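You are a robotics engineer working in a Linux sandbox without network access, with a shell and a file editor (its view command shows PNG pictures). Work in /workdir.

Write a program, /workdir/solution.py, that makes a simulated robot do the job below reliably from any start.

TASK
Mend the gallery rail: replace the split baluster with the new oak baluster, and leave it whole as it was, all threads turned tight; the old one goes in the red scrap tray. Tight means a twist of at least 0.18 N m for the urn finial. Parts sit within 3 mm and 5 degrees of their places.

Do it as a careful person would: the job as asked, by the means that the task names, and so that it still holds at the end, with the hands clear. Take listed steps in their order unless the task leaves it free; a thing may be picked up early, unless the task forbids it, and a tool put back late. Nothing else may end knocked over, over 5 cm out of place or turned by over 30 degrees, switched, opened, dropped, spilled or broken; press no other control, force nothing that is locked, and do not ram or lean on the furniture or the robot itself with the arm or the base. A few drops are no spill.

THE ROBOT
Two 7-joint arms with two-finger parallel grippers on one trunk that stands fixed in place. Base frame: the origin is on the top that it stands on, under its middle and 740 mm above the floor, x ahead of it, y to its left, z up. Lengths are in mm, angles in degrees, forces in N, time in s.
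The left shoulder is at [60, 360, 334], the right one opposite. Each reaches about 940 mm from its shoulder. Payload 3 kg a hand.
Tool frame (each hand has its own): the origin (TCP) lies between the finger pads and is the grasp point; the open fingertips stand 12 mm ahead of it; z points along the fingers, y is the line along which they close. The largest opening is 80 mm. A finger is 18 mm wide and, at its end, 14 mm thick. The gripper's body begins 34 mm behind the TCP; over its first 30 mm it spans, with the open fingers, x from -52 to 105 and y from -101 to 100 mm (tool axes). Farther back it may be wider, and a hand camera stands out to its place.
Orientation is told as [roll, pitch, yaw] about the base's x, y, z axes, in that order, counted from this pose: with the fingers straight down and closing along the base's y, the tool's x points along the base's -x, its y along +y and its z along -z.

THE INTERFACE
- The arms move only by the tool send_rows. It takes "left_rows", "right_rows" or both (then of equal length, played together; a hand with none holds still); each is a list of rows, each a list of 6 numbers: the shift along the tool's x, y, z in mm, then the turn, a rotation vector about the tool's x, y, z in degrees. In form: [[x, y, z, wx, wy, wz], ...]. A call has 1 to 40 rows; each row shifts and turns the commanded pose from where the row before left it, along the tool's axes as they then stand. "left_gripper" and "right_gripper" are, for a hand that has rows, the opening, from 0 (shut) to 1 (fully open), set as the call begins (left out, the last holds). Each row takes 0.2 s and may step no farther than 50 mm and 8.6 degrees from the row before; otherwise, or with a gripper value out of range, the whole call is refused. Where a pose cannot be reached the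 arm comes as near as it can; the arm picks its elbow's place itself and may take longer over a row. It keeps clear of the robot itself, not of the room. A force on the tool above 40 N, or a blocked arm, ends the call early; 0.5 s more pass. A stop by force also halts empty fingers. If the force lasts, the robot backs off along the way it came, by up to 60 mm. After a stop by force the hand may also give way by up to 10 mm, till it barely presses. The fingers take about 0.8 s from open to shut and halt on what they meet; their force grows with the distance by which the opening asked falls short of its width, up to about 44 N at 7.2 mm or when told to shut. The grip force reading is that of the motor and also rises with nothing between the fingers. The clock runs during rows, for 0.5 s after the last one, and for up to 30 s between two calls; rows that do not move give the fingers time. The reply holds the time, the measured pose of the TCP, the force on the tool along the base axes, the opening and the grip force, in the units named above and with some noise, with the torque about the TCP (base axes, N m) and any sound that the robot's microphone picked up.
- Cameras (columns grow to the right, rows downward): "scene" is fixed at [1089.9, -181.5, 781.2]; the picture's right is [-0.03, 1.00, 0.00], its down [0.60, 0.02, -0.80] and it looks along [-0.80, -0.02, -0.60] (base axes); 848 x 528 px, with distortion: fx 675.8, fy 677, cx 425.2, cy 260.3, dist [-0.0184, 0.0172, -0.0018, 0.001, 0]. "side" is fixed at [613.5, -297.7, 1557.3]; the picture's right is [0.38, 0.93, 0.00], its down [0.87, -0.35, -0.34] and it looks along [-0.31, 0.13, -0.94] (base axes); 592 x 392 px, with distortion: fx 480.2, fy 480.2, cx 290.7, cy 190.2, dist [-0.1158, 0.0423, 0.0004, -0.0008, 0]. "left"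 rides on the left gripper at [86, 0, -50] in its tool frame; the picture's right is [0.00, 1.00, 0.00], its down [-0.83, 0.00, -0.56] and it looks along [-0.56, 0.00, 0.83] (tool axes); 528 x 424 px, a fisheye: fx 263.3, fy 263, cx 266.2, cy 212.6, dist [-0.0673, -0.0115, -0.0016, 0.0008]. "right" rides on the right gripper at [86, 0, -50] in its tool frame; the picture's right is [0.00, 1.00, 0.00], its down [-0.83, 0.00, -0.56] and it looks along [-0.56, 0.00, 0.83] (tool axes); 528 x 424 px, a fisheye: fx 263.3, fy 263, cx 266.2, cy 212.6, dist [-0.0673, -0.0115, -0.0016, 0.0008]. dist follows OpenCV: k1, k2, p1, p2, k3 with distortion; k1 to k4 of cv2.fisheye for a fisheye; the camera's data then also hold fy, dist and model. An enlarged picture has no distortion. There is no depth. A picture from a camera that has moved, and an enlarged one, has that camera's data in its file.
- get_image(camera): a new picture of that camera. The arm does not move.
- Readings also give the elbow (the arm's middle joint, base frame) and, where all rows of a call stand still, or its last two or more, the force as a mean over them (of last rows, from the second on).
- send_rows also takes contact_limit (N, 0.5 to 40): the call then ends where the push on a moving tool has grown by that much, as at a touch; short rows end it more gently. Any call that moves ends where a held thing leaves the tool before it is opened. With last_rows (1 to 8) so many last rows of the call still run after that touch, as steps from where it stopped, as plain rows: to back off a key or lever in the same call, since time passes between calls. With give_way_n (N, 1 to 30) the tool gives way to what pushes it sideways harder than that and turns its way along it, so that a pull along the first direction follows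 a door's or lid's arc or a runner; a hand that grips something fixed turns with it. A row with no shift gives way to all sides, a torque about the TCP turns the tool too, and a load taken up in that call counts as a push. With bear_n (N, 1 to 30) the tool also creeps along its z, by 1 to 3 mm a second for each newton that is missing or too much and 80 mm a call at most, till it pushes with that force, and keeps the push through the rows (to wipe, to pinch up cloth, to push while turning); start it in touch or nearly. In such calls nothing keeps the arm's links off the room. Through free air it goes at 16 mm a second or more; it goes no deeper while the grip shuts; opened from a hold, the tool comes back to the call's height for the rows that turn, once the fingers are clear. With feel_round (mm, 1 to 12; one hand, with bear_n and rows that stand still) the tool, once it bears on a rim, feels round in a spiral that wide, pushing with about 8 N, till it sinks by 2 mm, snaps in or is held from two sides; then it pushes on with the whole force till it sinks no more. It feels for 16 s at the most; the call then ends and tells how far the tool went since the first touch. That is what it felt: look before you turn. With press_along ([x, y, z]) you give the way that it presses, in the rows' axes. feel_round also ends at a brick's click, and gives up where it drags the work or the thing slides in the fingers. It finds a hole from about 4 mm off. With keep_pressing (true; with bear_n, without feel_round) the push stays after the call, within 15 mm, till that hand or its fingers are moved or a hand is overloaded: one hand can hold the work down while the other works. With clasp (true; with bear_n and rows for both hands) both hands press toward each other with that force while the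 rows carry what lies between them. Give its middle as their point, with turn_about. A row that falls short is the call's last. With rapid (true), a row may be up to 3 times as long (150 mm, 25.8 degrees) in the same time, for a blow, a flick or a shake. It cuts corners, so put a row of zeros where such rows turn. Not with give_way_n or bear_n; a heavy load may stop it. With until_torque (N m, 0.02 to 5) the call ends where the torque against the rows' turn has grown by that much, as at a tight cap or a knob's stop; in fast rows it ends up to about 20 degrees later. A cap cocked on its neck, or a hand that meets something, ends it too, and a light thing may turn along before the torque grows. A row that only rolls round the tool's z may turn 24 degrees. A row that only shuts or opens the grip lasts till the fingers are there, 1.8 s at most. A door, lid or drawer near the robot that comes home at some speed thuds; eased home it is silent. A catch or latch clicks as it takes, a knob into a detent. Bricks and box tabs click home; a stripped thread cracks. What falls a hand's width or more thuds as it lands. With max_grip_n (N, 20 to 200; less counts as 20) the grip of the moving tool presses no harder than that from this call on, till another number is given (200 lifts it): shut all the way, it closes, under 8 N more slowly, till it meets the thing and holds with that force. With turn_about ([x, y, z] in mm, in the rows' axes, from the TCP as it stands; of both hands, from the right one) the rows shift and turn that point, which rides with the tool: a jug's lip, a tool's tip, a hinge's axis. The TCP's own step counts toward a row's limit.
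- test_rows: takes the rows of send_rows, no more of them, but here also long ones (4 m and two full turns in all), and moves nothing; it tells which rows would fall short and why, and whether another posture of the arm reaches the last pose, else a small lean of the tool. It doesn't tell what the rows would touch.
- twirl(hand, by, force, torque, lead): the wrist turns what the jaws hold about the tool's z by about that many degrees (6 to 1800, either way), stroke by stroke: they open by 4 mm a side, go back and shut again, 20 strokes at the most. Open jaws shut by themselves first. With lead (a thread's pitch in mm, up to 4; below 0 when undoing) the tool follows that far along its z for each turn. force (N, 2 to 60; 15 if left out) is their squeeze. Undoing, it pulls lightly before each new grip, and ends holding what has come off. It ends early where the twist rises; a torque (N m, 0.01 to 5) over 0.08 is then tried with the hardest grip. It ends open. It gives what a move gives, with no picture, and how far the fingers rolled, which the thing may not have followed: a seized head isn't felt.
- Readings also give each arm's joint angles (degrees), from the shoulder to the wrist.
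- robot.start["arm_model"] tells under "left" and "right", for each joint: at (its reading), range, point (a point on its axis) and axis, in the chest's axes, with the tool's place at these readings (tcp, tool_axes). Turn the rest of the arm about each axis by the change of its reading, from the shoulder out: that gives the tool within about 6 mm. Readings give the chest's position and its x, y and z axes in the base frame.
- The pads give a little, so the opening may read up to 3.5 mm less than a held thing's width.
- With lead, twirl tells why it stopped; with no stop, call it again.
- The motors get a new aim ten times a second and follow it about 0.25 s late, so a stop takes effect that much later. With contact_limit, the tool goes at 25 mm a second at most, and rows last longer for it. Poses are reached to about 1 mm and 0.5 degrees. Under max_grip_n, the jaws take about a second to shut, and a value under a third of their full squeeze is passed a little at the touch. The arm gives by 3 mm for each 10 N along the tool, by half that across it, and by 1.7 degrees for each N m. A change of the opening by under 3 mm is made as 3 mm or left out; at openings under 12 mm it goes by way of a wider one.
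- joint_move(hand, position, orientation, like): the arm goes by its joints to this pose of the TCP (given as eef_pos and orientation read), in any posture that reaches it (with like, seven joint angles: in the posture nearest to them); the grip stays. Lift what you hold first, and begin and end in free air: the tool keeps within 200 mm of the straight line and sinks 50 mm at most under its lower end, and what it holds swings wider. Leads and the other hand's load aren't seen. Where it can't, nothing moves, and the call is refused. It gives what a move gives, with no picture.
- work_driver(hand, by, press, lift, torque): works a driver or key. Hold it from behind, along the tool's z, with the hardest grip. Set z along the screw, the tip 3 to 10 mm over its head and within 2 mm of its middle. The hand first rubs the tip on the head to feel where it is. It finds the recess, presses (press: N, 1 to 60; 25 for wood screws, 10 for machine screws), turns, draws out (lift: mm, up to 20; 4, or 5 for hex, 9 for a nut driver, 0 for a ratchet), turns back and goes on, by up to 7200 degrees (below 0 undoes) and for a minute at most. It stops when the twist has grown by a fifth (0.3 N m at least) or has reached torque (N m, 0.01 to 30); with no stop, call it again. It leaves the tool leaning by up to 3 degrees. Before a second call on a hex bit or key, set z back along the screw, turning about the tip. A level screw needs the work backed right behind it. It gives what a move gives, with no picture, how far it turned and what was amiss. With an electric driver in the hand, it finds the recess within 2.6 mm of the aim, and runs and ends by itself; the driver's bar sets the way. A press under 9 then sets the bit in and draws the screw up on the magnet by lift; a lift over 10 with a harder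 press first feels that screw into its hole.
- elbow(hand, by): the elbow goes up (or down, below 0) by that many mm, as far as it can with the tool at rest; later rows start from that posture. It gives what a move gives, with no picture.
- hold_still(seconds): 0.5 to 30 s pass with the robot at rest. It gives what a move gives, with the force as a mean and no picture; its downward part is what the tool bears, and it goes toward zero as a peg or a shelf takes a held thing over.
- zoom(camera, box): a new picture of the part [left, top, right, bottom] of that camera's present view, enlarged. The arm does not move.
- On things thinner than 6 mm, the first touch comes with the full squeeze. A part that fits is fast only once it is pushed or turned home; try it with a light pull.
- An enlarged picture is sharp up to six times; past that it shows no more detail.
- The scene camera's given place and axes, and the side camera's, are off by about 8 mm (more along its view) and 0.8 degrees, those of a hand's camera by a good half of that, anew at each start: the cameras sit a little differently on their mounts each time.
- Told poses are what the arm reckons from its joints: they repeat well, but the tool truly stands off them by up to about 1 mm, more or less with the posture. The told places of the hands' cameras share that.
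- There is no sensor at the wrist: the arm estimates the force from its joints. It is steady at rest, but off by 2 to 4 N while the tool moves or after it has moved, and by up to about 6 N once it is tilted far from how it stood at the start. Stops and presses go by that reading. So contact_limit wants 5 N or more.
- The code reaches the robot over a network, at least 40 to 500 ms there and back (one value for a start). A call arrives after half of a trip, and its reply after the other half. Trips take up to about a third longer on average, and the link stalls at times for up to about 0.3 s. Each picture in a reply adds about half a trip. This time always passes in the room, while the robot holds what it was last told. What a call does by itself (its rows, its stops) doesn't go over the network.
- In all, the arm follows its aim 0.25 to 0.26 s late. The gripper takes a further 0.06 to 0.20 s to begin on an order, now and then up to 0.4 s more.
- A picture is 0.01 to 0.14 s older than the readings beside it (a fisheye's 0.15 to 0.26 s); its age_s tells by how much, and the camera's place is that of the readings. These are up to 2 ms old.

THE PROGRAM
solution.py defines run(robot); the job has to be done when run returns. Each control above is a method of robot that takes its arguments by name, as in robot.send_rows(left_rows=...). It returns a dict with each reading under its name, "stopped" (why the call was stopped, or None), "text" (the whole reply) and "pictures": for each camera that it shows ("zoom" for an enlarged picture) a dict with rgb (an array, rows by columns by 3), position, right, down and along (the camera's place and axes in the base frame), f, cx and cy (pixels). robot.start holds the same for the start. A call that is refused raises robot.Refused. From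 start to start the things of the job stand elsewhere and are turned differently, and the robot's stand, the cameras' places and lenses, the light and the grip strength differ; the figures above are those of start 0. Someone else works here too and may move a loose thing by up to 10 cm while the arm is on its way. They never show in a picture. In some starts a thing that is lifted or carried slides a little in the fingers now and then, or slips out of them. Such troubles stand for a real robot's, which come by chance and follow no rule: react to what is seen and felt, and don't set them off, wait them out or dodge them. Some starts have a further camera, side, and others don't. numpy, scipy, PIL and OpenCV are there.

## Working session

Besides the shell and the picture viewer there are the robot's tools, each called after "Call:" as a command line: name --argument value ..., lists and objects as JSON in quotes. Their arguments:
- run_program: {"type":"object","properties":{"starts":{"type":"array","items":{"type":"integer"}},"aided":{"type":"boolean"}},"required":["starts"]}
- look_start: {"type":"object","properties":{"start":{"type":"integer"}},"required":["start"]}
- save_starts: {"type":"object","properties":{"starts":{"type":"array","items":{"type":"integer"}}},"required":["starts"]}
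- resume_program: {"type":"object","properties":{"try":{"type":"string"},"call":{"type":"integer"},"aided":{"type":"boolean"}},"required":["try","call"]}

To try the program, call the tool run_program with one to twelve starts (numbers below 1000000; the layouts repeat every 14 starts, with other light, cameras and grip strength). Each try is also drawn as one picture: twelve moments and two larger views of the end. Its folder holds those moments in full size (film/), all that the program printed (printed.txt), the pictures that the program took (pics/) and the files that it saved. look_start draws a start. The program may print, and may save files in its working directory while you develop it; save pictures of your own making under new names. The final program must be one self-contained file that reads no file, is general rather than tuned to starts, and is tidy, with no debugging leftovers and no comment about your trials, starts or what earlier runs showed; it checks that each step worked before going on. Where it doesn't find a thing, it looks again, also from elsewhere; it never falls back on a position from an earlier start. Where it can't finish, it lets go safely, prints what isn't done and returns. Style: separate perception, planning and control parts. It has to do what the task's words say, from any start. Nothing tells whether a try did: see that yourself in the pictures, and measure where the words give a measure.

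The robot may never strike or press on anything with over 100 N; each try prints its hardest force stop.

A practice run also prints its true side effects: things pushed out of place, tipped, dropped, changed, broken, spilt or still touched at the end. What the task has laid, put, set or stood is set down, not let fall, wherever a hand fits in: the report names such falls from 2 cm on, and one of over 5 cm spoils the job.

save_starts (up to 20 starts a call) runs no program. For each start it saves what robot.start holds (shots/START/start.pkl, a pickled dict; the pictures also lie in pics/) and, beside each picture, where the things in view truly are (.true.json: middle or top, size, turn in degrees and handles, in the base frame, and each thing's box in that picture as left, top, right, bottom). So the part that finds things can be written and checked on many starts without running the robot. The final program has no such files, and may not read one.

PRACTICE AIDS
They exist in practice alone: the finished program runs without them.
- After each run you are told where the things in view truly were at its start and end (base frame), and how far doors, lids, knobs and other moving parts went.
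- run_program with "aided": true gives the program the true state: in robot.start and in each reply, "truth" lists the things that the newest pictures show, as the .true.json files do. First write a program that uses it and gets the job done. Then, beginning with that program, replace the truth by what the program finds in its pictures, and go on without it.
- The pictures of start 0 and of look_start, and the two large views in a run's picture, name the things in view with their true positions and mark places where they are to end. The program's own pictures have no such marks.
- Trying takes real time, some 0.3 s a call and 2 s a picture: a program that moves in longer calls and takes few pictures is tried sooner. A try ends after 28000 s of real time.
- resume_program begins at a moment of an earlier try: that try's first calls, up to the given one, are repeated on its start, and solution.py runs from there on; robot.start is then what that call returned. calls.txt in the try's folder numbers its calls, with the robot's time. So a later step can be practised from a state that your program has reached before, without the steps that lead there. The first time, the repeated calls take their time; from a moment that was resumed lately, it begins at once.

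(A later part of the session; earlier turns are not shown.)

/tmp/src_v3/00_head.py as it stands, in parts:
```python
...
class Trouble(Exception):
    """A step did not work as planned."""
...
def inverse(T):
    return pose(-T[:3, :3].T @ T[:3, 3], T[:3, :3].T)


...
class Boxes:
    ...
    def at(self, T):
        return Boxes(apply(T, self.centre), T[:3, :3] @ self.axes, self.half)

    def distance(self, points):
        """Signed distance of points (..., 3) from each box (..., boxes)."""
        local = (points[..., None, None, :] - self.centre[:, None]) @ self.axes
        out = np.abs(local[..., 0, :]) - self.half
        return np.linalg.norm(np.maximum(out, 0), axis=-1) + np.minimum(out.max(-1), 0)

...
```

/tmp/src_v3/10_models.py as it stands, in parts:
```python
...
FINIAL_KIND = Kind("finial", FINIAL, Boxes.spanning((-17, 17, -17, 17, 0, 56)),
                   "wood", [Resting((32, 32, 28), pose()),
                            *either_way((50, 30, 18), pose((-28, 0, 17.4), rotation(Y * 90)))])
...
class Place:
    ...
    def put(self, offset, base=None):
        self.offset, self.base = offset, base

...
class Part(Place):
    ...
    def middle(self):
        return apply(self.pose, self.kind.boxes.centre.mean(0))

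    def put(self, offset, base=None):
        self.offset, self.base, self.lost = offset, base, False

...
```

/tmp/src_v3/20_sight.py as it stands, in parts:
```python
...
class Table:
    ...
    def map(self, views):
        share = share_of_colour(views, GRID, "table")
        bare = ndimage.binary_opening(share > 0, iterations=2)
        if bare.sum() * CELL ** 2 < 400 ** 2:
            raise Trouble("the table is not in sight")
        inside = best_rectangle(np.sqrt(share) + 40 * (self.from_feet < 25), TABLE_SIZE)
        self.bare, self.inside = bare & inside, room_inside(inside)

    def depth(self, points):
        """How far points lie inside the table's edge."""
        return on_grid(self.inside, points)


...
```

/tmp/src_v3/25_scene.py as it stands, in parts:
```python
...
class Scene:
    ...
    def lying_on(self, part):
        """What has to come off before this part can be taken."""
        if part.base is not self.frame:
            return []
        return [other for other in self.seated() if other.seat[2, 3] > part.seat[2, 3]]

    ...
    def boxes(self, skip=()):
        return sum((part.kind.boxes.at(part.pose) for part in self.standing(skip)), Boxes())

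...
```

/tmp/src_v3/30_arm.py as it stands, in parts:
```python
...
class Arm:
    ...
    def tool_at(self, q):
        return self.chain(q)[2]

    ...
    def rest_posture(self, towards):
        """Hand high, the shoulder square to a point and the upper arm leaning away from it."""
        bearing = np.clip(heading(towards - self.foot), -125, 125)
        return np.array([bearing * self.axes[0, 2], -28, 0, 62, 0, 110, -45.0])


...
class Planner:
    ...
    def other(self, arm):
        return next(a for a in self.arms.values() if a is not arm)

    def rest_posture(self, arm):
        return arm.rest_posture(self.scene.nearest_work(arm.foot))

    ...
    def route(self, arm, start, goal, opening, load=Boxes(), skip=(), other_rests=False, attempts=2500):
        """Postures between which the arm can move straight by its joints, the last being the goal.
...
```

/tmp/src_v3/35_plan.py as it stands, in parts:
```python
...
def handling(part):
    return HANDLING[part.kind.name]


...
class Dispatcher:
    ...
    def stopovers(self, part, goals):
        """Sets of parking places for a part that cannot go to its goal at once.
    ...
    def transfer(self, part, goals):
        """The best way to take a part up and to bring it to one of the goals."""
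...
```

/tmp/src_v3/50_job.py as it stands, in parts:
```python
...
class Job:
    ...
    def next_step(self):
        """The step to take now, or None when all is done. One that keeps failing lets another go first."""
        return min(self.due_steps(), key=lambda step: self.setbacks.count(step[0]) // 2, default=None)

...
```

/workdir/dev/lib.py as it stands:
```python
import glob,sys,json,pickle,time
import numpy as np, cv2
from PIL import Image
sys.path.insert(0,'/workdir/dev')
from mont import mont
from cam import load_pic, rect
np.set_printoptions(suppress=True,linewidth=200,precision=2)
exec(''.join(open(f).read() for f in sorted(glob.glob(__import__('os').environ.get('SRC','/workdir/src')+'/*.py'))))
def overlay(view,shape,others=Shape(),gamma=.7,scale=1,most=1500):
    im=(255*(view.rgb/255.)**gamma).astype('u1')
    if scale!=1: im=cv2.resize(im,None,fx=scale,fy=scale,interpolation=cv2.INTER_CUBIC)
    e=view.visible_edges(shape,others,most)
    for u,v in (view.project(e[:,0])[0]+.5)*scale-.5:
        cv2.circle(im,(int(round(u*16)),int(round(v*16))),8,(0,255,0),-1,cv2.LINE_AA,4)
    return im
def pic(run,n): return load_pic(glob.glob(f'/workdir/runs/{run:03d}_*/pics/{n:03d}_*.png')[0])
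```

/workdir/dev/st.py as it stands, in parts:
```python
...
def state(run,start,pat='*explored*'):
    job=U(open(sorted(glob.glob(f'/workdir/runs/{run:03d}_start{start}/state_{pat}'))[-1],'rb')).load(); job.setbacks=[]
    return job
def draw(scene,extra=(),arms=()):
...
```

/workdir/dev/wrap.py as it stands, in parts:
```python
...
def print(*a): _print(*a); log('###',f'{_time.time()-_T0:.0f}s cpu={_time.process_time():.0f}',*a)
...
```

Call:
run_program --starts '[1021,1022,1023,1024,1025,1026,1027]'

```text
start 1021: the program ran to its end; ended at 1732 s after 909 calls; force stops 0; side effects: none; picture: runs/055_start1021/film.png
truly, at the start (base frame, mm): gallery base rail middle [151.0, -89.0, 95.0], turned 43.0 degrees; oak baluster middle [69.0, -165.0, 90.0], turned 43.0 degrees; oak baluster middle [110.0, -127.0, 90.0], turned 43.0 degrees; oak baluster middle [151.0, -89.0, 90.0], turned 43.0 degrees; oak baluster middle [372.0, -55.0, 11.0], turned 83.0 degrees; oak baluster middle [232.0, -12.0, 90.0], turned 43.0 degrees; mortised sub rail middle [151.0, -89.0, 157.0], turned 43.0 degrees; molded top rail middle [151.0, -89.0, 173.0], turned 43.0 degrees; urn finial middle [28.0, -204.0, 209.0], turned 43.0 degrees; urn finial middle [273.0, 26.0, 209.0], turned 43.0 degrees; split baluster middle [191.0, -50.0, 90.0], turned 43.0 degrees; red scrap tray top [417.0, 106.0, 4.0], turned 45.0 degrees; red scrap tray middle [417.0, 106.0, 15.0], turned 45.0 degrees
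truly, at the end (base frame, mm): gallery base rail middle [150.0, -87.0, 95.0], turned 43.0 degrees; oak baluster middle [68.0, -164.0, 90.0], turned 43.0 degrees; oak baluster middle [109.0, -126.0, 90.0], turned 43.0 degrees; oak baluster middle [150.0, -87.0, 90.0], turned 43.0 degrees; oak baluster middle [191.0, -49.0, 90.0], turned -137.0 degrees; oak baluster middle [232.0, -11.0, 90.0], turned 43.0 degrees; mortised sub rail middle [150.0, -87.0, 157.0], turned 43.0 degrees; molded top rail middle [150.0, -87.0, 173.0], turned 43.0 degrees; urn finial middle [27.0, -202.0, 209.0], turned 106.0 degrees; urn finial middle [273.0, 27.0, 209.0], turned 98.0 degrees; split baluster middle [418.0, 105.0, 15.0], turned -135.0 degrees; red scrap tray top [417.0, 106.0, 4.0], turned 45.0 degrees
Step: find the parts
Step: take off the first finial
Step: take off the second finial
Step: take off the top rail
Step: take off the sub rail
Step: scrap the split baluster
Step: fit the new baluster
Step: fit the sub rail
Step: fit the top rail
Step: fit the first finial
Step: fit the second finial
Step: check the result
The gallery rail is mended.

start 1022: the program ran to its end; ended at 1587 s after 827 calls; force stops 0; side effects: none; picture: runs/055_start1022/film.png
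truly, at the start (base frame, mm): gallery base rail middle [148.0, -87.0, 95.0], turned 29.0 degrees; oak baluster middle [51.0, -143.0, 90.0], turned 29.0 degrees; oak baluster middle [99.0, -115.0, 90.0], turned 29.0 degrees; oak baluster middle [148.0, -87.0, 90.0], turned 29.0 degrees; oak baluster middle [433.0, -61.0, 11.0], turned 53.0 degrees; oak baluster middle [246.0, -32.0, 90.0], turned 29.0 degrees; mortised sub rail middle [148.0, -87.0, 157.0], turned 29.0 degrees; molded top rail middle [148.0, -87.0, 173.0], turned 29.0 degrees; urn finial middle [2.0, -170.0, 209.0], turned 29.0 degrees; urn finial middle [294.0, -5.0, 209.0], turned 29.0 degrees; split baluster middle [197.0, -60.0, 90.0], turned 29.0 degrees; red scrap tray top [417.0, 106.0, 4.0], turned 45.0 degrees; red scrap tray middle [417.0, 106.0, 15.0], turned 45.0 degrees
truly, at the end (base frame, mm): gallery base rail middle [151.0, -87.0, 95.0], turned 29.0 degrees; oak baluster middle [53.0, -142.0, 90.0], turned 29.0 degrees; oak baluster middle [102.0, -115.0, 90.0], turned 29.0 degrees; oak baluster middle [150.0, -87.0, 90.0], turned 29.0 degrees; oak baluster middle [199.0, -60.0, 90.0], turned -151.0 degrees; oak baluster middle [248.0, -33.0, 90.0], turned 29.0 degrees; mortised sub rail middle [151.0, -87.0, 157.0], turned 29.0 degrees; molded top rail middle [151.0, -88.0, 173.0], turned 29.0 degrees; urn finial middle [4.0, -169.0, 209.0], turned 24.0 degrees; urn finial middle [297.0, -5.0, 209.0], turned 22.0 degrees; split baluster middle [418.0, 105.0, 15.0], turned -135.0 degrees; red scrap tray top [417.0, 106.0, 4.0], turned 45.0 degrees
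Step: find the parts
Step: take off the first finial
Step: take off the second finial
Step: take off the top rail
Step: take off the sub rail
Step: scrap the split baluster
Step: fit the new baluster
Step: fit the sub rail
Step: fit the top rail
Step: fit the first finial
Step: fit the second finial
Step: check the result
The gallery rail is mended.

start 1023: the program ran to its end; ended at 1694 s after 844 calls; force stops 0; side effects: none; picture: runs/055_start1023/film.png
truly, at the start (base frame, mm): gallery base rail middle [148.0, -90.0, 95.0], turned 36.0 degrees; oak baluster middle [57.0, -156.0, 90.0], turned 36.0 degrees; oak baluster middle [103.0, -123.0, 90.0], turned 36.0 degrees; oak baluster middle [148.0, -90.0, 90.0], turned 36.0 degrees; oak baluster middle [400.0, -70.0, 11.0], turned 53.0 degrees; oak baluster middle [239.0, -25.0, 90.0], turned 36.0 degrees; mortised sub rail middle [148.0, -90.0, 157.0], turned 36.0 degrees; molded top rail middle [148.0, -90.0, 173.0], turned 36.0 degrees; urn finial middle [12.0, -189.0, 209.0], turned 36.0 degrees; urn finial middle [284.0, 8.0, 209.0], turned 36.0 degrees; split baluster middle [193.0, -58.0, 90.0], turned 36.0 degrees; red scrap tray top [417.0, 106.0, 4.0], turned 45.0 degrees; red scrap tray middle [417.0, 106.0, 15.0], turned 45.0 degrees
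truly, at the end (base frame, mm): gallery base rail middle [151.0, -89.0, 95.0], turned 36.0 degrees; oak baluster middle [60.0, -155.0, 90.0], turned 36.0 degrees; oak baluster middle [105.0, -122.0, 90.0], turned 36.0 degrees; oak baluster middle [151.0, -89.0, 90.0], turned 36.0 degrees; oak baluster middle [197.0, -57.0, 90.0], turned -144.0 degrees; oak baluster middle [242.0, -24.0, 90.0], turned 36.0 degrees; mortised sub rail middle [151.0, -89.0, 157.0], turned 36.0 degrees; molded top rail middle [151.0, -89.0, 173.0], turned 36.0 degrees; urn finial middle [14.0, -187.0, 209.0], turned -89.0 degrees; urn finial middle [287.0, 9.0, 209.0], turned 27.0 degrees; split baluster middle [418.0, 105.0, 15.0], turned -135.0 degrees; red scrap tray top [417.0, 106.0, 4.0], turned 45.0 degrees
Step: find the parts
Step: take off the first finial
Step: take off the second finial
Step: take off the top rail
Step: take off the sub rail
Step: scrap the split baluster
Step: fit the new baluster
Step: fit the sub rail
Step: fit the top rail
Step: fit the first finial
Step: fit the second finial
Step: check the result
The gallery rail is mended.

start 1024: the program ran to its end; ended at 1540 s after 875 calls; force stops 0; side effects: none; picture: runs/055_start1024/film.png
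truly, at the start (base frame, mm): gallery base rail middle [208.0, -79.0, 95.0], turned 109.0 degrees; oak baluster middle [244.0, -185.0, 90.0], turned 109.0 degrees; oak baluster middle [226.0, -132.0, 90.0], turned 109.0 degrees; oak baluster middle [208.0, -79.0, 90.0], turned 109.0 degrees; oak baluster middle [349.0, 163.0, 11.0], turned 98.0 degrees; oak baluster middle [172.0, 27.0, 90.0], turned 109.0 degrees; mortised sub rail middle [208.0, -79.0, 157.0], turned 109.0 degrees; molded top rail middle [208.0, -79.0, 173.0], turned 109.0 degrees; urn finial middle [262.0, -238.0, 209.0], turned 109.0 degrees; urn finial middle [154.0, 80.0, 209.0], turned 109.0 degrees; split baluster middle [190.0, -26.0, 90.0], turned 109.0 degrees; red scrap tray top [220.0, 270.0, 4.0], turned 90.0 degrees
truly, at the end (base frame, mm): gallery base rail middle [208.0, -77.0, 95.0], turned 108.0 degrees; oak baluster middle [243.0, -183.0, 90.0], turned 108.0 degrees; oak baluster middle [226.0, -130.0, 90.0], turned 108.0 degrees; oak baluster middle [208.0, -77.0, 90.0], turned 108.0 degrees; oak baluster middle [190.0, -24.0, 90.0], turned -72.0 degrees; oak baluster middle [173.0, 29.0, 90.0], turned 108.0 degrees; mortised sub rail middle [208.0, -77.0, 157.0], turned 108.0 degrees; molded top rail middle [208.0, -77.0, 173.0], turned 108.0 degrees; urn finial middle [261.0, -237.0, 209.0], turned -165.0 degrees; urn finial middle [155.0, 82.0, 209.0], turned 101.0 degrees; split baluster middle [221.0, 270.0, 15.0], turned -90.0 degrees; red scrap tray top [220.0, 270.0, 4.0], turned 90.0 degrees
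Step: find the parts
Step: take off the first finial
Step: take off the second finial
Step: take off the top rail
Step: take off the sub rail
Step: scrap the split baluster
Step: fit the new baluster
Setback: the left hand was stopped: stopped in row 10 (left hand): the held thing left the tool; the commanded pose is now the measured one
Step: find the new baluster
Step: fit the new baluster
Step: fit the sub rail
Step: fit the top rail
Step: fit the first finial
Step: fit the second finial
Step: check the result
The gallery rail is mended.

start 1025: the program ran to its end; ended at 1768 s after 1169 calls; force stops 0; side effects: none; picture: runs/055_start1025/film.png
truly, at the start (base frame, mm): gallery base rail middle [169.0, -109.0, 95.0], turned 91.0 degrees; oak baluster middle [171.0, -221.0, 90.0], turned 91.0 degrees; oak baluster middle [170.0, -165.0, 90.0], turned 91.0 degrees; oak baluster middle [169.0, -109.0, 90.0], turned 91.0 degrees; oak baluster middle [295.0, 123.0, 11.0], turned 108.0 degrees; oak baluster middle [167.0, 3.0, 90.0], turned 91.0 degrees; mortised sub rail middle [169.0, -109.0, 157.0], turned 91.0 degrees; molded top rail middle [169.0, -109.0, 173.0], turned 91.0 degrees; urn finial middle [172.0, -277.0, 209.0], turned 91.0 degrees; urn finial middle [166.0, 59.0, 209.0], turned 91.0 degrees; split baluster middle [168.0, -53.0, 90.0], turned 91.0 degrees; red scrap tray top [220.0, 270.0, 4.0], turned 90.0 degrees
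truly, at the end (base frame, mm): gallery base rail middle [170.0, -110.0, 95.0], turned 91.0 degrees; oak baluster middle [173.0, -222.0, 90.0], turned 91.0 degrees; oak baluster middle [172.0, -166.0, 90.0], turned 91.0 degrees; oak baluster middle [170.0, -110.0, 90.0], turned 91.0 degrees; oak baluster middle [169.0, -54.0, 90.0], turned -89.0 degrees; oak baluster middle [168.0, 2.0, 90.0], turned 91.0 degrees; mortised sub rail middle [171.0, -110.0, 157.0], turned 91.0 degrees; molded top rail middle [171.0, -109.0, 173.0], turned 91.0 degrees; urn finial middle [173.0, -278.0, 209.0], turned 9.0 degrees; urn finial middle [167.0, 58.0, 209.0], turned -175.0 degrees; split baluster middle [221.0, 269.0, 15.0], turned -90.0 degrees; red scrap tray top [220.0, 270.0, 4.0], turned 90.0 degrees
Step: find the parts
Step: take off the first finial
Step: take off the second finial
Step: take off the top rail
Step: take off the sub rail
Step: scrap the split baluster
Step: fit the new baluster
Step: fit the sub rail
Step: fit the top rail
Step: fit the first finial
Step: fit the second finial
Step: check the result
The gallery rail is mended.

start 1026: the program ran to its end; ended at 2435 s after 1098 calls; force stops 0; side effects: none; picture: runs/055_start1026/film.png
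truly, at the start (base frame, mm): gallery base rail middle [143.0, -78.0, 95.0], turned 59.0 degrees; oak baluster middle [84.0, -174.0, 90.0], turned 59.0 degrees; oak baluster middle [113.0, -126.0, 90.0], turned 59.0 degrees; oak baluster middle [143.0, -78.0, 90.0], turned 59.0 degrees; oak baluster middle [381.0, -102.0, 11.0], turned 34.0 degrees; oak baluster middle [201.0, 17.0, 90.0], turned 59.0 degrees; mortised sub rail middle [143.0, -78.0, 157.0], turned 59.0 degrees; molded top rail middle [143.0, -78.0, 173.0], turned 59.0 degrees; urn finial middle [55.0, -222.0, 209.0], turned 59.0 degrees; urn finial middle [230.0, 65.0, 209.0], turned 59.0 degrees; split baluster middle [172.0, -31.0, 90.0], turned 59.0 degrees; red scrap tray top [417.0, 106.0, 4.0], turned 45.0 degrees
truly, at the end (base frame, mm): gallery base rail middle [145.0, -79.0, 95.0], turned 58.0 degrees; oak baluster middle [87.0, -174.0, 90.0], turned 59.0 degrees; oak baluster middle [116.0, -126.0, 90.0], turned 58.0 degrees; oak baluster middle [146.0, -79.0, 90.0], turned 58.0 degrees; oak baluster middle [175.0, -31.0, 90.0], turned -122.0 degrees; oak baluster middle [204.0, 16.0, 90.0], turned 58.0 degrees; mortised sub rail middle [145.0, -79.0, 157.0], turned 58.0 degrees; molded top rail middle [145.0, -79.0, 173.0], turned 58.0 degrees; urn finial middle [57.0, -222.0, 209.0], turned 54.0 degrees; urn finial middle [234.0, 64.0, 209.0], turned 58.0 degrees; split baluster middle [417.0, 105.0, 15.0], turned -135.0 degrees; red scrap tray top [417.0, 106.0, 4.0], turned 45.0 degrees
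truly, parts that move: air compressor safety valve ring slides from 0 (shut) to 8 (open) mm: -0 at the start, -0 to -0 on the way, -0 at the end
Step: find the parts
Step: take off the first finial
Step: take off the second finial
Step: take off the top rail
Step: take off the sub rail
Step: scrap the split baluster
Step: fit the new baluster
Step: fit the sub rail
Step: fit the top rail
Step: fit the first finial
Setback: the first finial is not where it was
Step: find the first finial
Step: fit the first finial
Setback: the first finial needed a stopover
Step: fit the second finial
Step: fit the first finial
Step: check the result
The gallery rail is mended.

start 1027: the program ran to its end; ended at 1437 s after 875 calls; force stops 0; side effects: none; picture: runs/055_start1027/film.png
truly, at the start (base frame, mm): gallery base rail middle [136.0, -48.0, 95.0], turned 54.0 degrees; oak baluster middle [70.0, -139.0, 90.0], turned 54.0 degrees; oak baluster middle [103.0, -93.0, 90.0], turned 54.0 degrees; oak baluster middle [136.0, -48.0, 90.0], turned 54.0 degrees; oak baluster middle [383.0, -30.0, 11.0], turned 15.0 degrees; oak baluster middle [201.0, 43.0, 90.0], turned 54.0 degrees; mortised sub rail middle [136.0, -48.0, 157.0], turned 54.0 degrees; molded top rail middle [136.0, -48.0, 173.0], turned 54.0 degrees; urn finial middle [38.0, -184.0, 209.0], turned 54.0 degrees; urn finial middle [234.0, 89.0, 209.0], turned 54.0 degrees; split baluster middle [168.0, -2.0, 90.0], turned 54.0 degrees; red scrap tray top [417.0, 177.0, 4.0], turned 45.0 degrees; red scrap tray middle [417.0, 177.0, 15.0], turned 45.0 degrees
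truly, at the end (base frame, mm): gallery base rail middle [134.0, -47.0, 95.0], turned 55.0 degrees; oak baluster middle [69.0, -138.0, 90.0], turned 55.0 degrees; oak baluster middle [101.0, -93.0, 90.0], turned 55.0 degrees; oak baluster middle [134.0, -48.0, 90.0], turned 55.0 degrees; oak baluster middle [166.0, -2.0, 90.0], turned -125.0 degrees; oak baluster middle [198.0, 44.0, 90.0], turned 55.0 degrees; mortised sub rail middle [133.0, -47.0, 157.0], turned 55.0 degrees; molded top rail middle [133.0, -48.0, 173.0], turned 55.0 degrees; urn finial middle [36.0, -184.0, 209.0], turned 61.0 degrees; urn finial middle [231.0, 90.0, 209.0], turned 51.0 degrees; split baluster middle [418.0, 176.0, 15.0], turned -135.0 degrees; red scrap tray top [417.0, 177.0, 4.0], turned 45.0 degrees
Step: find the parts
Step: take off the first finial
Step: take off the second finial
Step: take off the top rail
Step: take off the sub rail
Step: scrap the split baluster
Step: fit the new baluster
Step: fit the sub rail
Step: fit the top rail
Step: fit the first finial
Step: fit the second finial
Step: check the result
The gallery rail is mended.
```

```bash
cd /workdir; cat dev/dry2.py; ls runs/*/state_*explored* | sed 's/.*runs\///; s/\/state.*//' | tr '\n' ' '
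```

```text
from st import *
def plen(arm,way):
    qs=np.concatenate([np.linspace(a,b,12) for a,b in zip(way,way[1:])]); p=arm.tool_at(qs)[:,:3,3]
    return np.linalg.norm(np.diff(p,axis=0),axis=1).sum()
def dry(job,tag):
    sc,d,P=job.scene,job.dispatcher,job.body.planner; extra=[]; tot={}; low=[]
    for a in P.arms.values(): a.q=P.rest_posture(a); a.trails=deque(maxlen=12); a.refused=np.zeros((0,7))
    def move(part,goals):
        try: t=d.transfer(part,goals)
        except Trouble:
            out.append('RELAY'); t=None
            for s in filter(None,d.stopovers(part,goals)):
                with suppress(Trouble): t=d.transfer(part,s); break
            if t is None: raise Trouble('stuck')
        arm=t.arm; o=P.other(arm); o.q=P.rest_posture(o)
        w2=P.route(arm,t.pick.postures[-1],t.drop.postures[-1],handling(part).width,part.kind.boxes.at(inverse(t.grasp)),[part]+sc.lying_on(part))
        L=plen(arm,[t.pick.postures[-1]]+w2); tot[part.kind.name[-4:]]=tot.get(part.kind.name[-4:],0)+L
        room=min(P.gaps(arm,a.postures,hand_boxes(opening_for(part,t.grasp)),[part]+sc.lying_on(part),True)[0].min() for a in (t.pick,t.drop))
        st='/%d'%np.ptp((t.pick if part.base else t.drop).rolls) if part.kind is FINIAL_KIND else ''
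        pl=t.drop.place; at=''
        if pl.base is sc.frame: part.put(pl.offset,sc.frame); part.tight=True
        else:
            part.put(pl.pose); extra.append(part.kind.boxes.at(part.pose))
            if part.kind is FINIAL_KIND: at='(%d,%d)'%tuple(part.middle[:2])
        arm.q=t.drop.postures[1]
        out.append(f"{part.name[:3]}{arm.name[0].upper()}{L:.0f}{at}r{room:.0f}{st}")
    job.move=move; job.inspected=True; out=[]; t0=time.process_time()
    while (s:=job.next_step()) and len(out)<20:
        try: s[1]()
        except Trouble as e: out.append(f'FAIL {s[0]}: {e}'); del job.move; dump(job,f'/tmp/fail{tag}.pkl'); break
    print('L%d'%tag,f'cpu {time.process_time()-t0:.0f}',{k:int(v) for k,v in tot.items()},' '.join(out),flush=True)
    cv2.imwrite(f'/workdir/dev/view/dry{tag}.png',draw(sc,extra)[...,::-1])
if __name__=='__main__':
    for n in map(int,sys.argv[1:]):
        job=state(30 if n<7 else 31,28+n); job.scout.views=[]; dry(job,n)
020_start0 020_start2 021_start1 021_start11 021_start4 021_start5 021_start6 021_start7 021_start8 022_start0 022_start7 023_start10 023_start12 023_start13 023_start3 023_start5 023_start8 023_start9 025_start10 025_start11 025_start13 025_start3 025_start5 025_start8 025_start9 026_start16 026_start17 026_start18 026_start23 026_start24 026_start25 026_start27 030_start28 030_start29 030_start30 030_start31 030_start32 030_start33 030_start34 031_start35 031_start36 031_start37 031_start38 031_start39 031_start40 031_start41 035_start42 035_start43 035_start44 035_start45 035_start46 035_start47 035_start48 036_start42 036_start44 036_start45 036_start49 036_start50 036_start53 042_start51 042_start52 042_start54 042_start55 042_start56 042_start57 042_start58 047_start1007 047_start1009 048_start28 048_start29 048_start32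 048_start33 048_start34 048_start38 048_start41 051_start28 051_start29 051_start33 051_start34 051_start35 051_start38 051_start41 
```

```bash
cd /workdir/dev; cat > dry3.py <<'E'
from st import *
def dry(job,tag):
    sc,d,P=job.scene,job.dispatcher,job.body.planner; extra=[]; tot={'fin':0,'rail':0,'over':0}; deps=[]
    for a in P.arms.values(): a.q=P.rest_posture(a); a.trails=deque(maxlen=12); a.refused=np.zeros((0,7))
    def move(part,goals):
        try: t=d.transfer(part,goals)
        except Trouble:
            out.append('RELAY'); t=None
            for s in filter(None,d.stopovers(part,goals)):
                with suppress(Trouble): t=d.transfer(part,s); break
            if t is None: raise Trouble('stuck')
        arm=t.arm; o=P.other(arm); o.q=P.rest_posture(o)
        load=part.kind.boxes.at(inverse(t.grasp))
        way=[t.pick.postures[2],t.pick.postures[-1]]+P.route(arm,t.pick.postures[-1],t.drop.postures[-1],handling(part).width,load,[part]+sc.lying_on(part))+[t.drop.postures[2]]
        T=arm.tool_at(np.concatenate([np.linspace(a,b,20) for a,b in zip(way,way[1:])])); ds=np.r_[0,np.linalg.norm(np.diff(T[:,:3,3],axis=0),axis=1)]
        L=ds.sum(); ov=0
        if part.kind is FINIAL_KIND: tot['fin']+=L
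        else:
            tot['rail']+=L
            for f in sc.finials:
                if f.base is None:
                    col=f.middle*[1,1,0]+np.outer(np.arange(0,400,10),Z)
                    g=np.array([load.at(t_).distance(col).min() for t_ in T])
                    ov+=ds[g<35].sum()
            tot['over']+=ov
        pl=t.drop.place; at=''
        if pl.base is sc.frame: part.put(pl.offset,sc.frame); part.tight=True
        else:
            part.put(pl.pose); extra.append(part.kind.boxes.at(part.pose))
            if part.kind is FINIAL_KIND: at='(%d,%d d%d)'%(*part.middle[:2],sc.table.depth(part.middle))
        arm.q=t.drop.postures[1]
        out.append(f"{part.name[:3]}{arm.name[0].upper()}{L:.0f}{at}"+(f"o{ov:.0f}" if ov else ''))
    job.move=move; job.inspected=True; out=[]; t0=time.process_time()
    while (s:=job.next_step()) and len(out)<20:
        try: s[1]()
        except Trouble as e: out.append(f'FAIL {s[0]}: {e}'); break
    print('L%d'%tag,f'cpu {time.process_time()-t0:.0f}',{k:int(v) for k,v in tot.items()},' '.join(out),flush=True)
    cv2.imwrite(f'/workdir/dev/view/dry{tag}.png',draw(sc,extra)[...,::-1])
if __name__=='__main__':
    for n in map(int,sys.argv[1:]):
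        job=state(30 if n<7 else 31,28+n); job.scout.views=[]; dry(job,n)
E
export OMP_NUM_THREADS=1 PYTHONPATH=.:$PYTHONPATH; (timeout 560 python3 dry3.py 0 1 2 3 4 5 6 > /tmp/a.txt 2>&1 &  timeout 560 python3 dry3.py 7 8 9 10 11 12 13 > /tmp/b.txt 2>&1; wait); cat /tmp/a.txt /tmp/b.txt
```

```text
L0 cpu 176 {'fin': 1759, 'rail': 3023, 'over': 808} finL506(250,-260 d63) finL363(200,70 d332) topR515o233 subR513o188 splL503 newL480 subR506o170 topR507o216 finL534 finL357
L1 cpu 151 {'fin': 2235, 'rail': 3213, 'over': 0} finL613(260,-240 d70) finL524(470,310 d77) topR596 subR591 splL487 newR414 subR566 topR560 finL587 finL512
L7 cpu 149 {'fin': 1634, 'rail': 2678, 'over': 0} finL358(150,-220 d162) finR448(290,-70 d169) topR460 subR454 splL492 newR363 subR453 topR456 finL355 finR473
L8 cpu 186 {'fin': 2634, 'rail': 2672, 'over': 0} finL949(430,450 d205) finR377(390,-90 d84) topR425 subR424 splL538 newR431 subR434 topR421 finL921 finR388
L9 cpu 156 {'fin': 2111, 'rail': 3305, 'over': 0} finL573(260,-230 d77) finL534(480,310 d77) topR603 subR610 splL498 newL413 subR601 topR581 finL463 finL541
```

```bash
cd /workdir; pkill -f dry3.py; cmp solution.py /tmp/solution_v3.py && echo same
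```

```text
same
```

Call:
run_program --starts '[1028,1029,1030,1031,1032,1033,1034]'

```text
start 1028: the program ran to its end; ended at 1689 s after 919 calls; force stops 0; side effects: none; picture: runs/056_start1028/film.png
truly, at the start (base frame, mm): gallery base rail middle [154.0, -28.0, 95.0], turned 35.0 degrees; oak baluster middle [63.0, -92.0, 90.0], turned 35.0 degrees; oak baluster middle [108.0, -60.0, 90.0], turned 35.0 degrees; oak baluster middle [154.0, -28.0, 90.0], turned 35.0 degrees; oak baluster middle [418.0, 15.0, 11.0], turned 53.0 degrees; oak baluster middle [246.0, 37.0, 90.0], turned 35.0 degrees; mortised sub rail middle [154.0, -28.0, 157.0], turned 35.0 degrees; molded top rail middle [154.0, -28.0, 173.0], turned 35.0 degrees; urn finial middle [17.0, -125.0, 209.0], turned 35.0 degrees; urn finial middle [291.0, 69.0, 209.0], turned 35.0 degrees; split baluster middle [200.0, 5.0, 90.0], turned 35.0 degrees; red scrap tray top [417.0, 177.0, 4.0], turned 45.0 degrees; red scrap tray middle [417.0, 177.0, 15.0], turned 45.0 degrees
truly, at the end (base frame, mm): gallery base rail middle [154.0, -27.0, 95.0], turned 35.0 degrees; oak baluster middle [62.0, -91.0, 90.0], turned 35.0 degrees; oak baluster middle [108.0, -59.0, 90.0], turned 35.0 degrees; oak baluster middle [154.0, -28.0, 90.0], turned 35.0 degrees; oak baluster middle [200.0, 4.0, 90.0], turned -145.0 degrees; oak baluster middle [246.0, 36.0, 90.0], turned 35.0 degrees; mortised sub rail middle [154.0, -28.0, 157.0], turned 35.0 degrees; molded top rail middle [154.0, -28.0, 173.0], turned 35.0 degrees; urn finial middle [16.0, -123.0, 209.0], turned -86.0 degrees; urn finial middle [292.0, 68.0, 209.0], turned 105.0 degrees; split baluster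 middle [418.0, 175.0, 15.0], turned -135.0 degrees; red scrap tray top [417.0, 177.0, 4.0], turned 45.0 degrees
truly, parts that move: air compressor safety valve ring slides from 0 (shut) to 8 (open) mm: -0 at the start, -0 to -0 on the way, -0 at the end
Step: find the parts
Step: take off the first finial
Step: take off the second finial
Step: take off the top rail
Step: take off the sub rail
Step: scrap the split baluster
Step: fit the new baluster
Step: fit the sub rail
Step: fit the top rail
Step: fit the first finial
Step: fit the second finial
Setback: the left arm was stopped: stopped (left hand): the held thing left the tool; the commanded pose is now the measured one
Step: find the second finial
Step: fit the second finial
Step: check the result
The gallery rail is mended.

start 1029: the program ran to its end; ended at 1456 s after 909 calls; force stops 0; side effects: none; picture: runs/056_start1029/film.png
truly, at the start (base frame, mm): gallery base rail middle [258.0, 57.0, 95.0], turned 47.0 degrees; oak baluster middle [182.0, -25.0, 90.0], turned 47.0 degrees; oak baluster middle [220.0, 16.0, 90.0], turned 47.0 degrees; oak baluster middle [258.0, 57.0, 90.0], turned 47.0 degrees; oak baluster middle [451.0, 34.0, 11.0], turned 58.0 degrees; oak baluster middle [335.0, 139.0, 90.0], turned 47.0 degrees; mortised sub rail middle [258.0, 57.0, 157.0], turned 47.0 degrees; molded top rail middle [258.0, 57.0, 173.0], turned 47.0 degrees; urn finial middle [144.0, -66.0, 209.0], turned 47.0 degrees; urn finial middle [373.0, 180.0, 209.0], turned 47.0 degrees; split baluster middle [297.0, 98.0, 90.0], turned 47.0 degrees; red scrap tray top [559.0, 247.0, 4.0], turned 45.0 degrees; red scrap tray middle [559.0, 247.0, 15.0], turned 45.0 degrees
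truly, at the end (base frame, mm): gallery base rail middle [260.0, 56.0, 95.0], turned 47.0 degrees; oak baluster middle [183.0, -25.0, 90.0], turned 47.0 degrees; oak baluster middle [221.0, 15.0, 90.0], turned 47.0 degrees; oak baluster middle [260.0, 56.0, 90.0], turned 47.0 degrees; oak baluster middle [298.0, 97.0, 90.0], turned -133.0 degrees; oak baluster middle [336.0, 138.0, 90.0], turned 47.0 degrees; mortised sub rail middle [260.0, 56.0, 157.0], turned 47.0 degrees; molded top rail middle [260.0, 57.0, 173.0], turned 47.0 degrees; urn finial middle [145.0, -66.0, 209.0], turned 76.0 degrees; urn finial middle [375.0, 179.0, 209.0], turned 72.0 degrees; split baluster middle [559.0, 248.0, 15.0], turned 136.0 degrees; red scrap tray top [559.0, 247.0, 4.0], turned 45.0 degrees
Step: find the parts
Step: take off the first finial
Step: take off the second finial
Step: take off the top rail
Step: take off the sub rail
Step: scrap the split baluster
Setback: the left arm was stopped: stopped (left hand): the held thing left the tool; the commanded pose is now the measured one
Step: find the split baluster
Step: scrap the split baluster
Step: fit the new baluster
Step: fit the sub rail
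Step: fit the top rail
Setback: the right arm was stopped: stopped (right hand): the held thing left the tool; the commanded pose is now the measured one
Step: find the top rail
Step: fit the top rail
Step: fit the first finial
Step: fit the second finial
Step: check the result
The gallery rail is mended.

start 1030: the program ran to its end; ended at 1402 s after 842 calls; force stops 0; side effects: none; picture: runs/056_start1030/film.png
truly, at the start (base frame, mm): gallery base rail middle [265.0, -17.0, 95.0], turned 46.0 degrees; oak baluster middle [188.0, -98.0, 90.0], turned 46.0 degrees; oak baluster middle [227.0, -58.0, 90.0], turned 46.0 degrees; oak baluster middle [265.0, -17.0, 90.0], turned 46.0 degrees; oak baluster middle [517.0, 95.0, 11.0], turned 38.0 degrees; oak baluster middle [342.0, 64.0, 90.0], turned 46.0 degrees; mortised sub rail middle [265.0, -17.0, 157.0], turned 46.0 degrees; molded top rail middle [265.0, -17.0, 173.0], turned 46.0 degrees; urn finial middle [149.0, -139.0, 209.0], turned 46.0 degrees; urn finial middle [381.0, 104.0, 209.0], turned 46.0 degrees; split baluster middle [304.0, 23.0, 90.0], turned 46.0 degrees; red scrap tray top [559.0, 247.0, 4.0], turned 45.0 degrees; red scrap tray middle [559.0, 247.0, 15.0], turned 45.0 degrees
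truly, at the end (base frame, mm): gallery base rail middle [266.0, -19.0, 95.0], turned 46.0 degrees; oak baluster middle [189.0, -99.0, 90.0], turned 46.0 degrees; oak baluster middle [228.0, -59.0, 90.0], turned 46.0 degrees; oak baluster middle [266.0, -19.0, 90.0], turned 46.0 degrees; oak baluster middle [305.0, 22.0, 90.0], turned -134.0 degrees; oak baluster middle [344.0, 62.0, 90.0], turned 46.0 degrees; mortised sub rail middle [266.0, -18.0, 157.0], turned 46.0 degrees; molded top rail middle [266.0, -18.0, 173.0], turned 46.0 degrees; urn finial middle [150.0, -140.0, 209.0], turned 69.0 degrees; urn finial middle [383.0, 102.0, 209.0], turned 43.0 degrees; split baluster middle [558.0, 248.0, 15.0], turned -135.0 degrees; red scrap tray top [559.0, 247.0, 4.0], turned 45.0 degrees
Step: find the parts
Step: take off the first finial
Step: take off the second finial
Step: take off the top rail
Step: take off the sub rail
Step: scrap the split baluster
Step: fit the new baluster
Step: fit the sub rail
Step: fit the top rail
Step: fit the first finial
Step: fit the second finial
Step: check the result
The gallery rail is mended.

start 1031: the program ran to its end; ended at 2072 s after 966 calls; force stops 0; side effects: none; picture: runs/056_start1031/film.png
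truly, at the start (base frame, mm): gallery base rail middle [121.0, -100.0, 95.0], turned 45.0 degrees; oak baluster middle [42.0, -179.0, 90.0], turned 45.0 degrees; oak baluster middle [81.0, -139.0, 90.0], turned 45.0 degrees; oak baluster middle [121.0, -100.0, 90.0], turned 45.0 degrees; oak baluster middle [383.0, -63.0, 11.0], turned 42.0 degrees; oak baluster middle [200.0, -21.0, 90.0], turned 45.0 degrees; mortised sub rail middle [121.0, -100.0, 157.0], turned 45.0 degrees; molded top rail middle [121.0, -100.0, 173.0], turned 45.0 degrees; urn finial middle [2.0, -219.0, 209.0], turned 45.0 degrees; urn finial middle [240.0, 19.0, 209.0], turned 45.0 degrees; split baluster middle [161.0, -60.0, 90.0], turned 45.0 degrees; red scrap tray top [417.0, 106.0, 4.0], turned 45.0 degrees; red scrap tray middle [417.0, 106.0, 15.0], turned 45.0 degrees
truly, at the end (base frame, mm): gallery base rail middle [121.0, -100.0, 95.0], turned 45.0 degrees; oak baluster middle [41.0, -179.0, 90.0], turned 45.0 degrees; oak baluster middle [81.0, -140.0, 90.0], turned 45.0 degrees; oak baluster middle [121.0, -101.0, 90.0], turned 45.0 degrees; oak baluster middle [161.0, -61.0, 90.0], turned -45.0 degrees; oak baluster middle [201.0, -22.0, 90.0], turned 45.0 degrees; mortised sub rail middle [120.0, -101.0, 157.0], turned 45.0 degrees; molded top rail middle [121.0, -100.0, 173.0], turned 45.0 degrees; urn finial middle [1.0, -218.0, 209.0], turned 64.0 degrees; urn finial middle [241.0, 18.0, 209.0], turned 47.0 degrees; split baluster middle [417.0, 106.0, 15.0], turned -135.0 degrees; red scrap tray top [417.0, 106.0, 4.0], turned 45.0 degrees
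Step: find the parts
Step: take off the first finial
Step: take off the second finial
Step: take off the top rail
Step: take off the sub rail
Step: scrap the split baluster
Step: fit the new baluster
Setback: the left arm was stopped: stopped (left hand): the held thing left the tool; the commanded pose is now the measured one
Step: find the new baluster
Step: fit the new baluster
Step: fit the sub rail
Step: fit the top rail
Step: fit the first finial
Step: fit the second finial
Step: check the result
The gallery rail is mended.

start 1032: the program ran to its end; ended at 1831 s after 927 calls; force stops 0; side effects: none; picture: runs/056_start1032/film.png
truly, at the start (base frame, mm): gallery base rail middle [131.0, -81.0, 95.0], turned 50.0 degrees; oak baluster middle [59.0, -167.0, 90.0], turned 50.0 degrees; oak baluster middle [95.0, -124.0, 90.0], turned 50.0 degrees; oak baluster middle [131.0, -81.0, 90.0], turned 50.0 degrees; oak baluster middle [375.0, -84.0, 11.0], turned 29.0 degrees; oak baluster middle [203.0, 5.0, 90.0], turned 50.0 degrees; mortised sub rail middle [131.0, -81.0, 157.0], turned 50.0 degrees; molded top rail middle [131.0, -81.0, 173.0], turned 50.0 degrees; urn finial middle [24.0, -210.0, 209.0], turned 50.0 degrees; urn finial middle [239.0, 48.0, 209.0], turned 50.0 degrees; split baluster middle [167.0, -38.0, 90.0], turned 50.0 degrees; red scrap tray top [417.0, 106.0, 4.0], turned 45.0 degrees
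truly, at the end (base frame, mm): gallery base rail middle [133.0, -80.0, 95.0], turned 49.0 degrees; oak baluster middle [60.0, -165.0, 90.0], turned 49.0 degrees; oak baluster middle [96.0, -123.0, 90.0], turned 49.0 degrees; oak baluster middle [133.0, -80.0, 90.0], turned 49.0 degrees; oak baluster middle [169.0, -38.0, 90.0], turned -131.0 degrees; oak baluster middle [206.0, 5.0, 90.0], turned 49.0 degrees; mortised sub rail middle [132.0, -80.0, 157.0], turned 49.0 degrees; molded top rail middle [132.0, -80.0, 173.0], turned 49.0 degrees; urn finial middle [24.0, -207.0, 209.0], turned 19.0 degrees; urn finial middle [243.0, 47.0, 209.0], turned 42.0 degrees; split baluster middle [417.0, 104.0, 15.0], turned -136.0 degrees; red scrap tray top [417.0, 106.0, 4.0], turned 45.0 degrees
Step: find the parts
Step: take off the first finial
Step: take off the second finial
Step: take off the top rail
Step: take off the sub rail
Step: scrap the split baluster
Step: fit the new baluster
Step: fit the sub rail
Step: fit the top rail
Step: fit the first finial
Step: fit the second finial
Step: check the result
The gallery rail is mended.

start 1033: the program ran to its end; ended at 1535 s after 824 calls; force stops 0; side effects: none; picture: runs/056_start1033/film.png
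truly, at the start (base frame, mm): gallery base rail middle [199.0, -58.0, 95.0], turned 84.0 degrees; oak baluster middle [187.0, -170.0, 90.0], turned 84.0 degrees; oak baluster middle [193.0, -114.0, 90.0], turned 84.0 degrees; oak baluster middle [199.0, -58.0, 90.0], turned 84.0 degrees; oak baluster middle [348.0, 144.0, 11.0], turned 100.0 degrees; oak baluster middle [211.0, 53.0, 90.0], turned 84.0 degrees; mortised sub rail middle [199.0, -58.0, 157.0], turned 84.0 degrees; molded top rail middle [199.0, -58.0, 173.0], turned 84.0 degrees; urn finial middle [181.0, -225.0, 209.0], turned 84.0 degrees; urn finial middle [217.0, 109.0, 209.0], turned 84.0 degrees; split baluster middle [205.0, -3.0, 90.0], turned 84.0 degrees; red scrap tray top [220.0, 270.0, 4.0], turned 90.0 degrees
truly, at the end (base frame, mm): gallery base rail middle [200.0, -60.0, 95.0], turned 83.0 degrees; oak baluster middle [187.0, -171.0, 90.0], turned 83.0 degrees; oak baluster middle [193.0, -116.0, 90.0], turned 83.0 degrees; oak baluster middle [200.0, -60.0, 90.0], turned 83.0 degrees; oak baluster middle [206.0, -5.0, 90.0], turned -97.0 degrees; oak baluster middle [213.0, 51.0, 90.0], turned 83.0 degrees; mortised sub rail middle [199.0, -60.0, 157.0], turned 83.0 degrees; molded top rail middle [199.0, -59.0, 173.0], turned 83.0 degrees; urn finial middle [180.0, -227.0, 209.0], turned 140.0 degrees; urn finial middle [219.0, 107.0, 209.0], turned 84.0 degrees; split baluster middle [221.0, 270.0, 15.0], turned -90.0 degrees; red scrap tray top [220.0, 270.0, 4.0], turned 90.0 degrees
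Step: find the parts
Step: take off the first finial
Step: take off the second finial
Step: take off the top rail
Step: take off the sub rail
Step: scrap the split baluster
Step: fit the new baluster
Step: fit the sub rail
Step: fit the top rail
Step: fit the first finial
Step: fit the second finial
Step: check the result
The gallery rail is mended.

start 1034: the program ran to its end; ended at 1471 s after 806 calls; force stops 0; side effects: none; picture: runs/056_start1034/film.png
truly, at the start (base frame, mm): gallery base rail middle [210.0, 4.0, 95.0], turned 41.0 degrees; oak baluster middle [126.0, -70.0, 90.0], turned 41.0 degrees; oak baluster middle [168.0, -33.0, 90.0], turned 41.0 degrees; oak baluster middle [210.0, 4.0, 90.0], turned 41.0 degrees; oak baluster middle [502.0, 92.0, 11.0], turned 56.0 degrees; oak baluster middle [294.0, 78.0, 90.0], turned 41.0 degrees; mortised sub rail middle [210.0, 4.0, 157.0], turned 41.0 degrees; molded top rail middle [210.0, 4.0, 173.0], turned 41.0 degrees; urn finial middle [84.0, -107.0, 209.0], turned 41.0 degrees; urn finial middle [336.0, 115.0, 209.0], turned 41.0 degrees; split baluster middle [252.0, 41.0, 90.0], turned 41.0 degrees; red scrap tray top [488.0, 247.0, 4.0], turned 45.0 degrees; red scrap tray middle [488.0, 247.0, 15.0], turned 45.0 degrees
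truly, at the end (base frame, mm): gallery base rail middle [211.0, 4.0, 95.0], turned 41.0 degrees; oak baluster middle [126.0, -70.0, 90.0], turned 41.0 degrees; oak baluster middle [169.0, -33.0, 90.0], turned 41.0 degrees; oak baluster middle [211.0, 4.0, 90.0], turned 41.0 degrees; oak baluster middle [300.0, -9.0, 71.0], turned -139.0 degrees; oak baluster middle [295.0, 78.0, 90.0], turned 41.0 degrees; mortised sub rail middle [278.0, -130.0, 25.0], turned 45.0 degrees; molded top rail middle [280.0, -130.0, 9.0], turned 45.0 degrees; urn finial middle [380.0, 450.0, 28.0], turned 33.0 degrees; urn finial middle [260.0, 240.0, 28.0], turned 154.0 degrees; split baluster middle [488.0, 247.0, 15.0], turned -135.0 degrees; red scrap tray top [488.0, 247.0, 4.0], turned 45.0 degrees
Step: find the parts
Step: take off the first finial
Step: take off the second finial
Step: take off the top rail
Step: take off the sub rail
Step: scrap the split baluster
Step: fit the new baluster
Setback: the left arm was stopped: stopped (left hand): the held thing left the tool; the commanded pose is now the measured one
Step: find the new baluster
Setback: the new baluster was not found
Step: find the new baluster
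Setback: the new baluster was not found
Not done: sub rail not in its place; top rail not in its place; first finial not in its place; second finial not in its place; new baluster not in its place; first finial not tight; second finial not tight.
```

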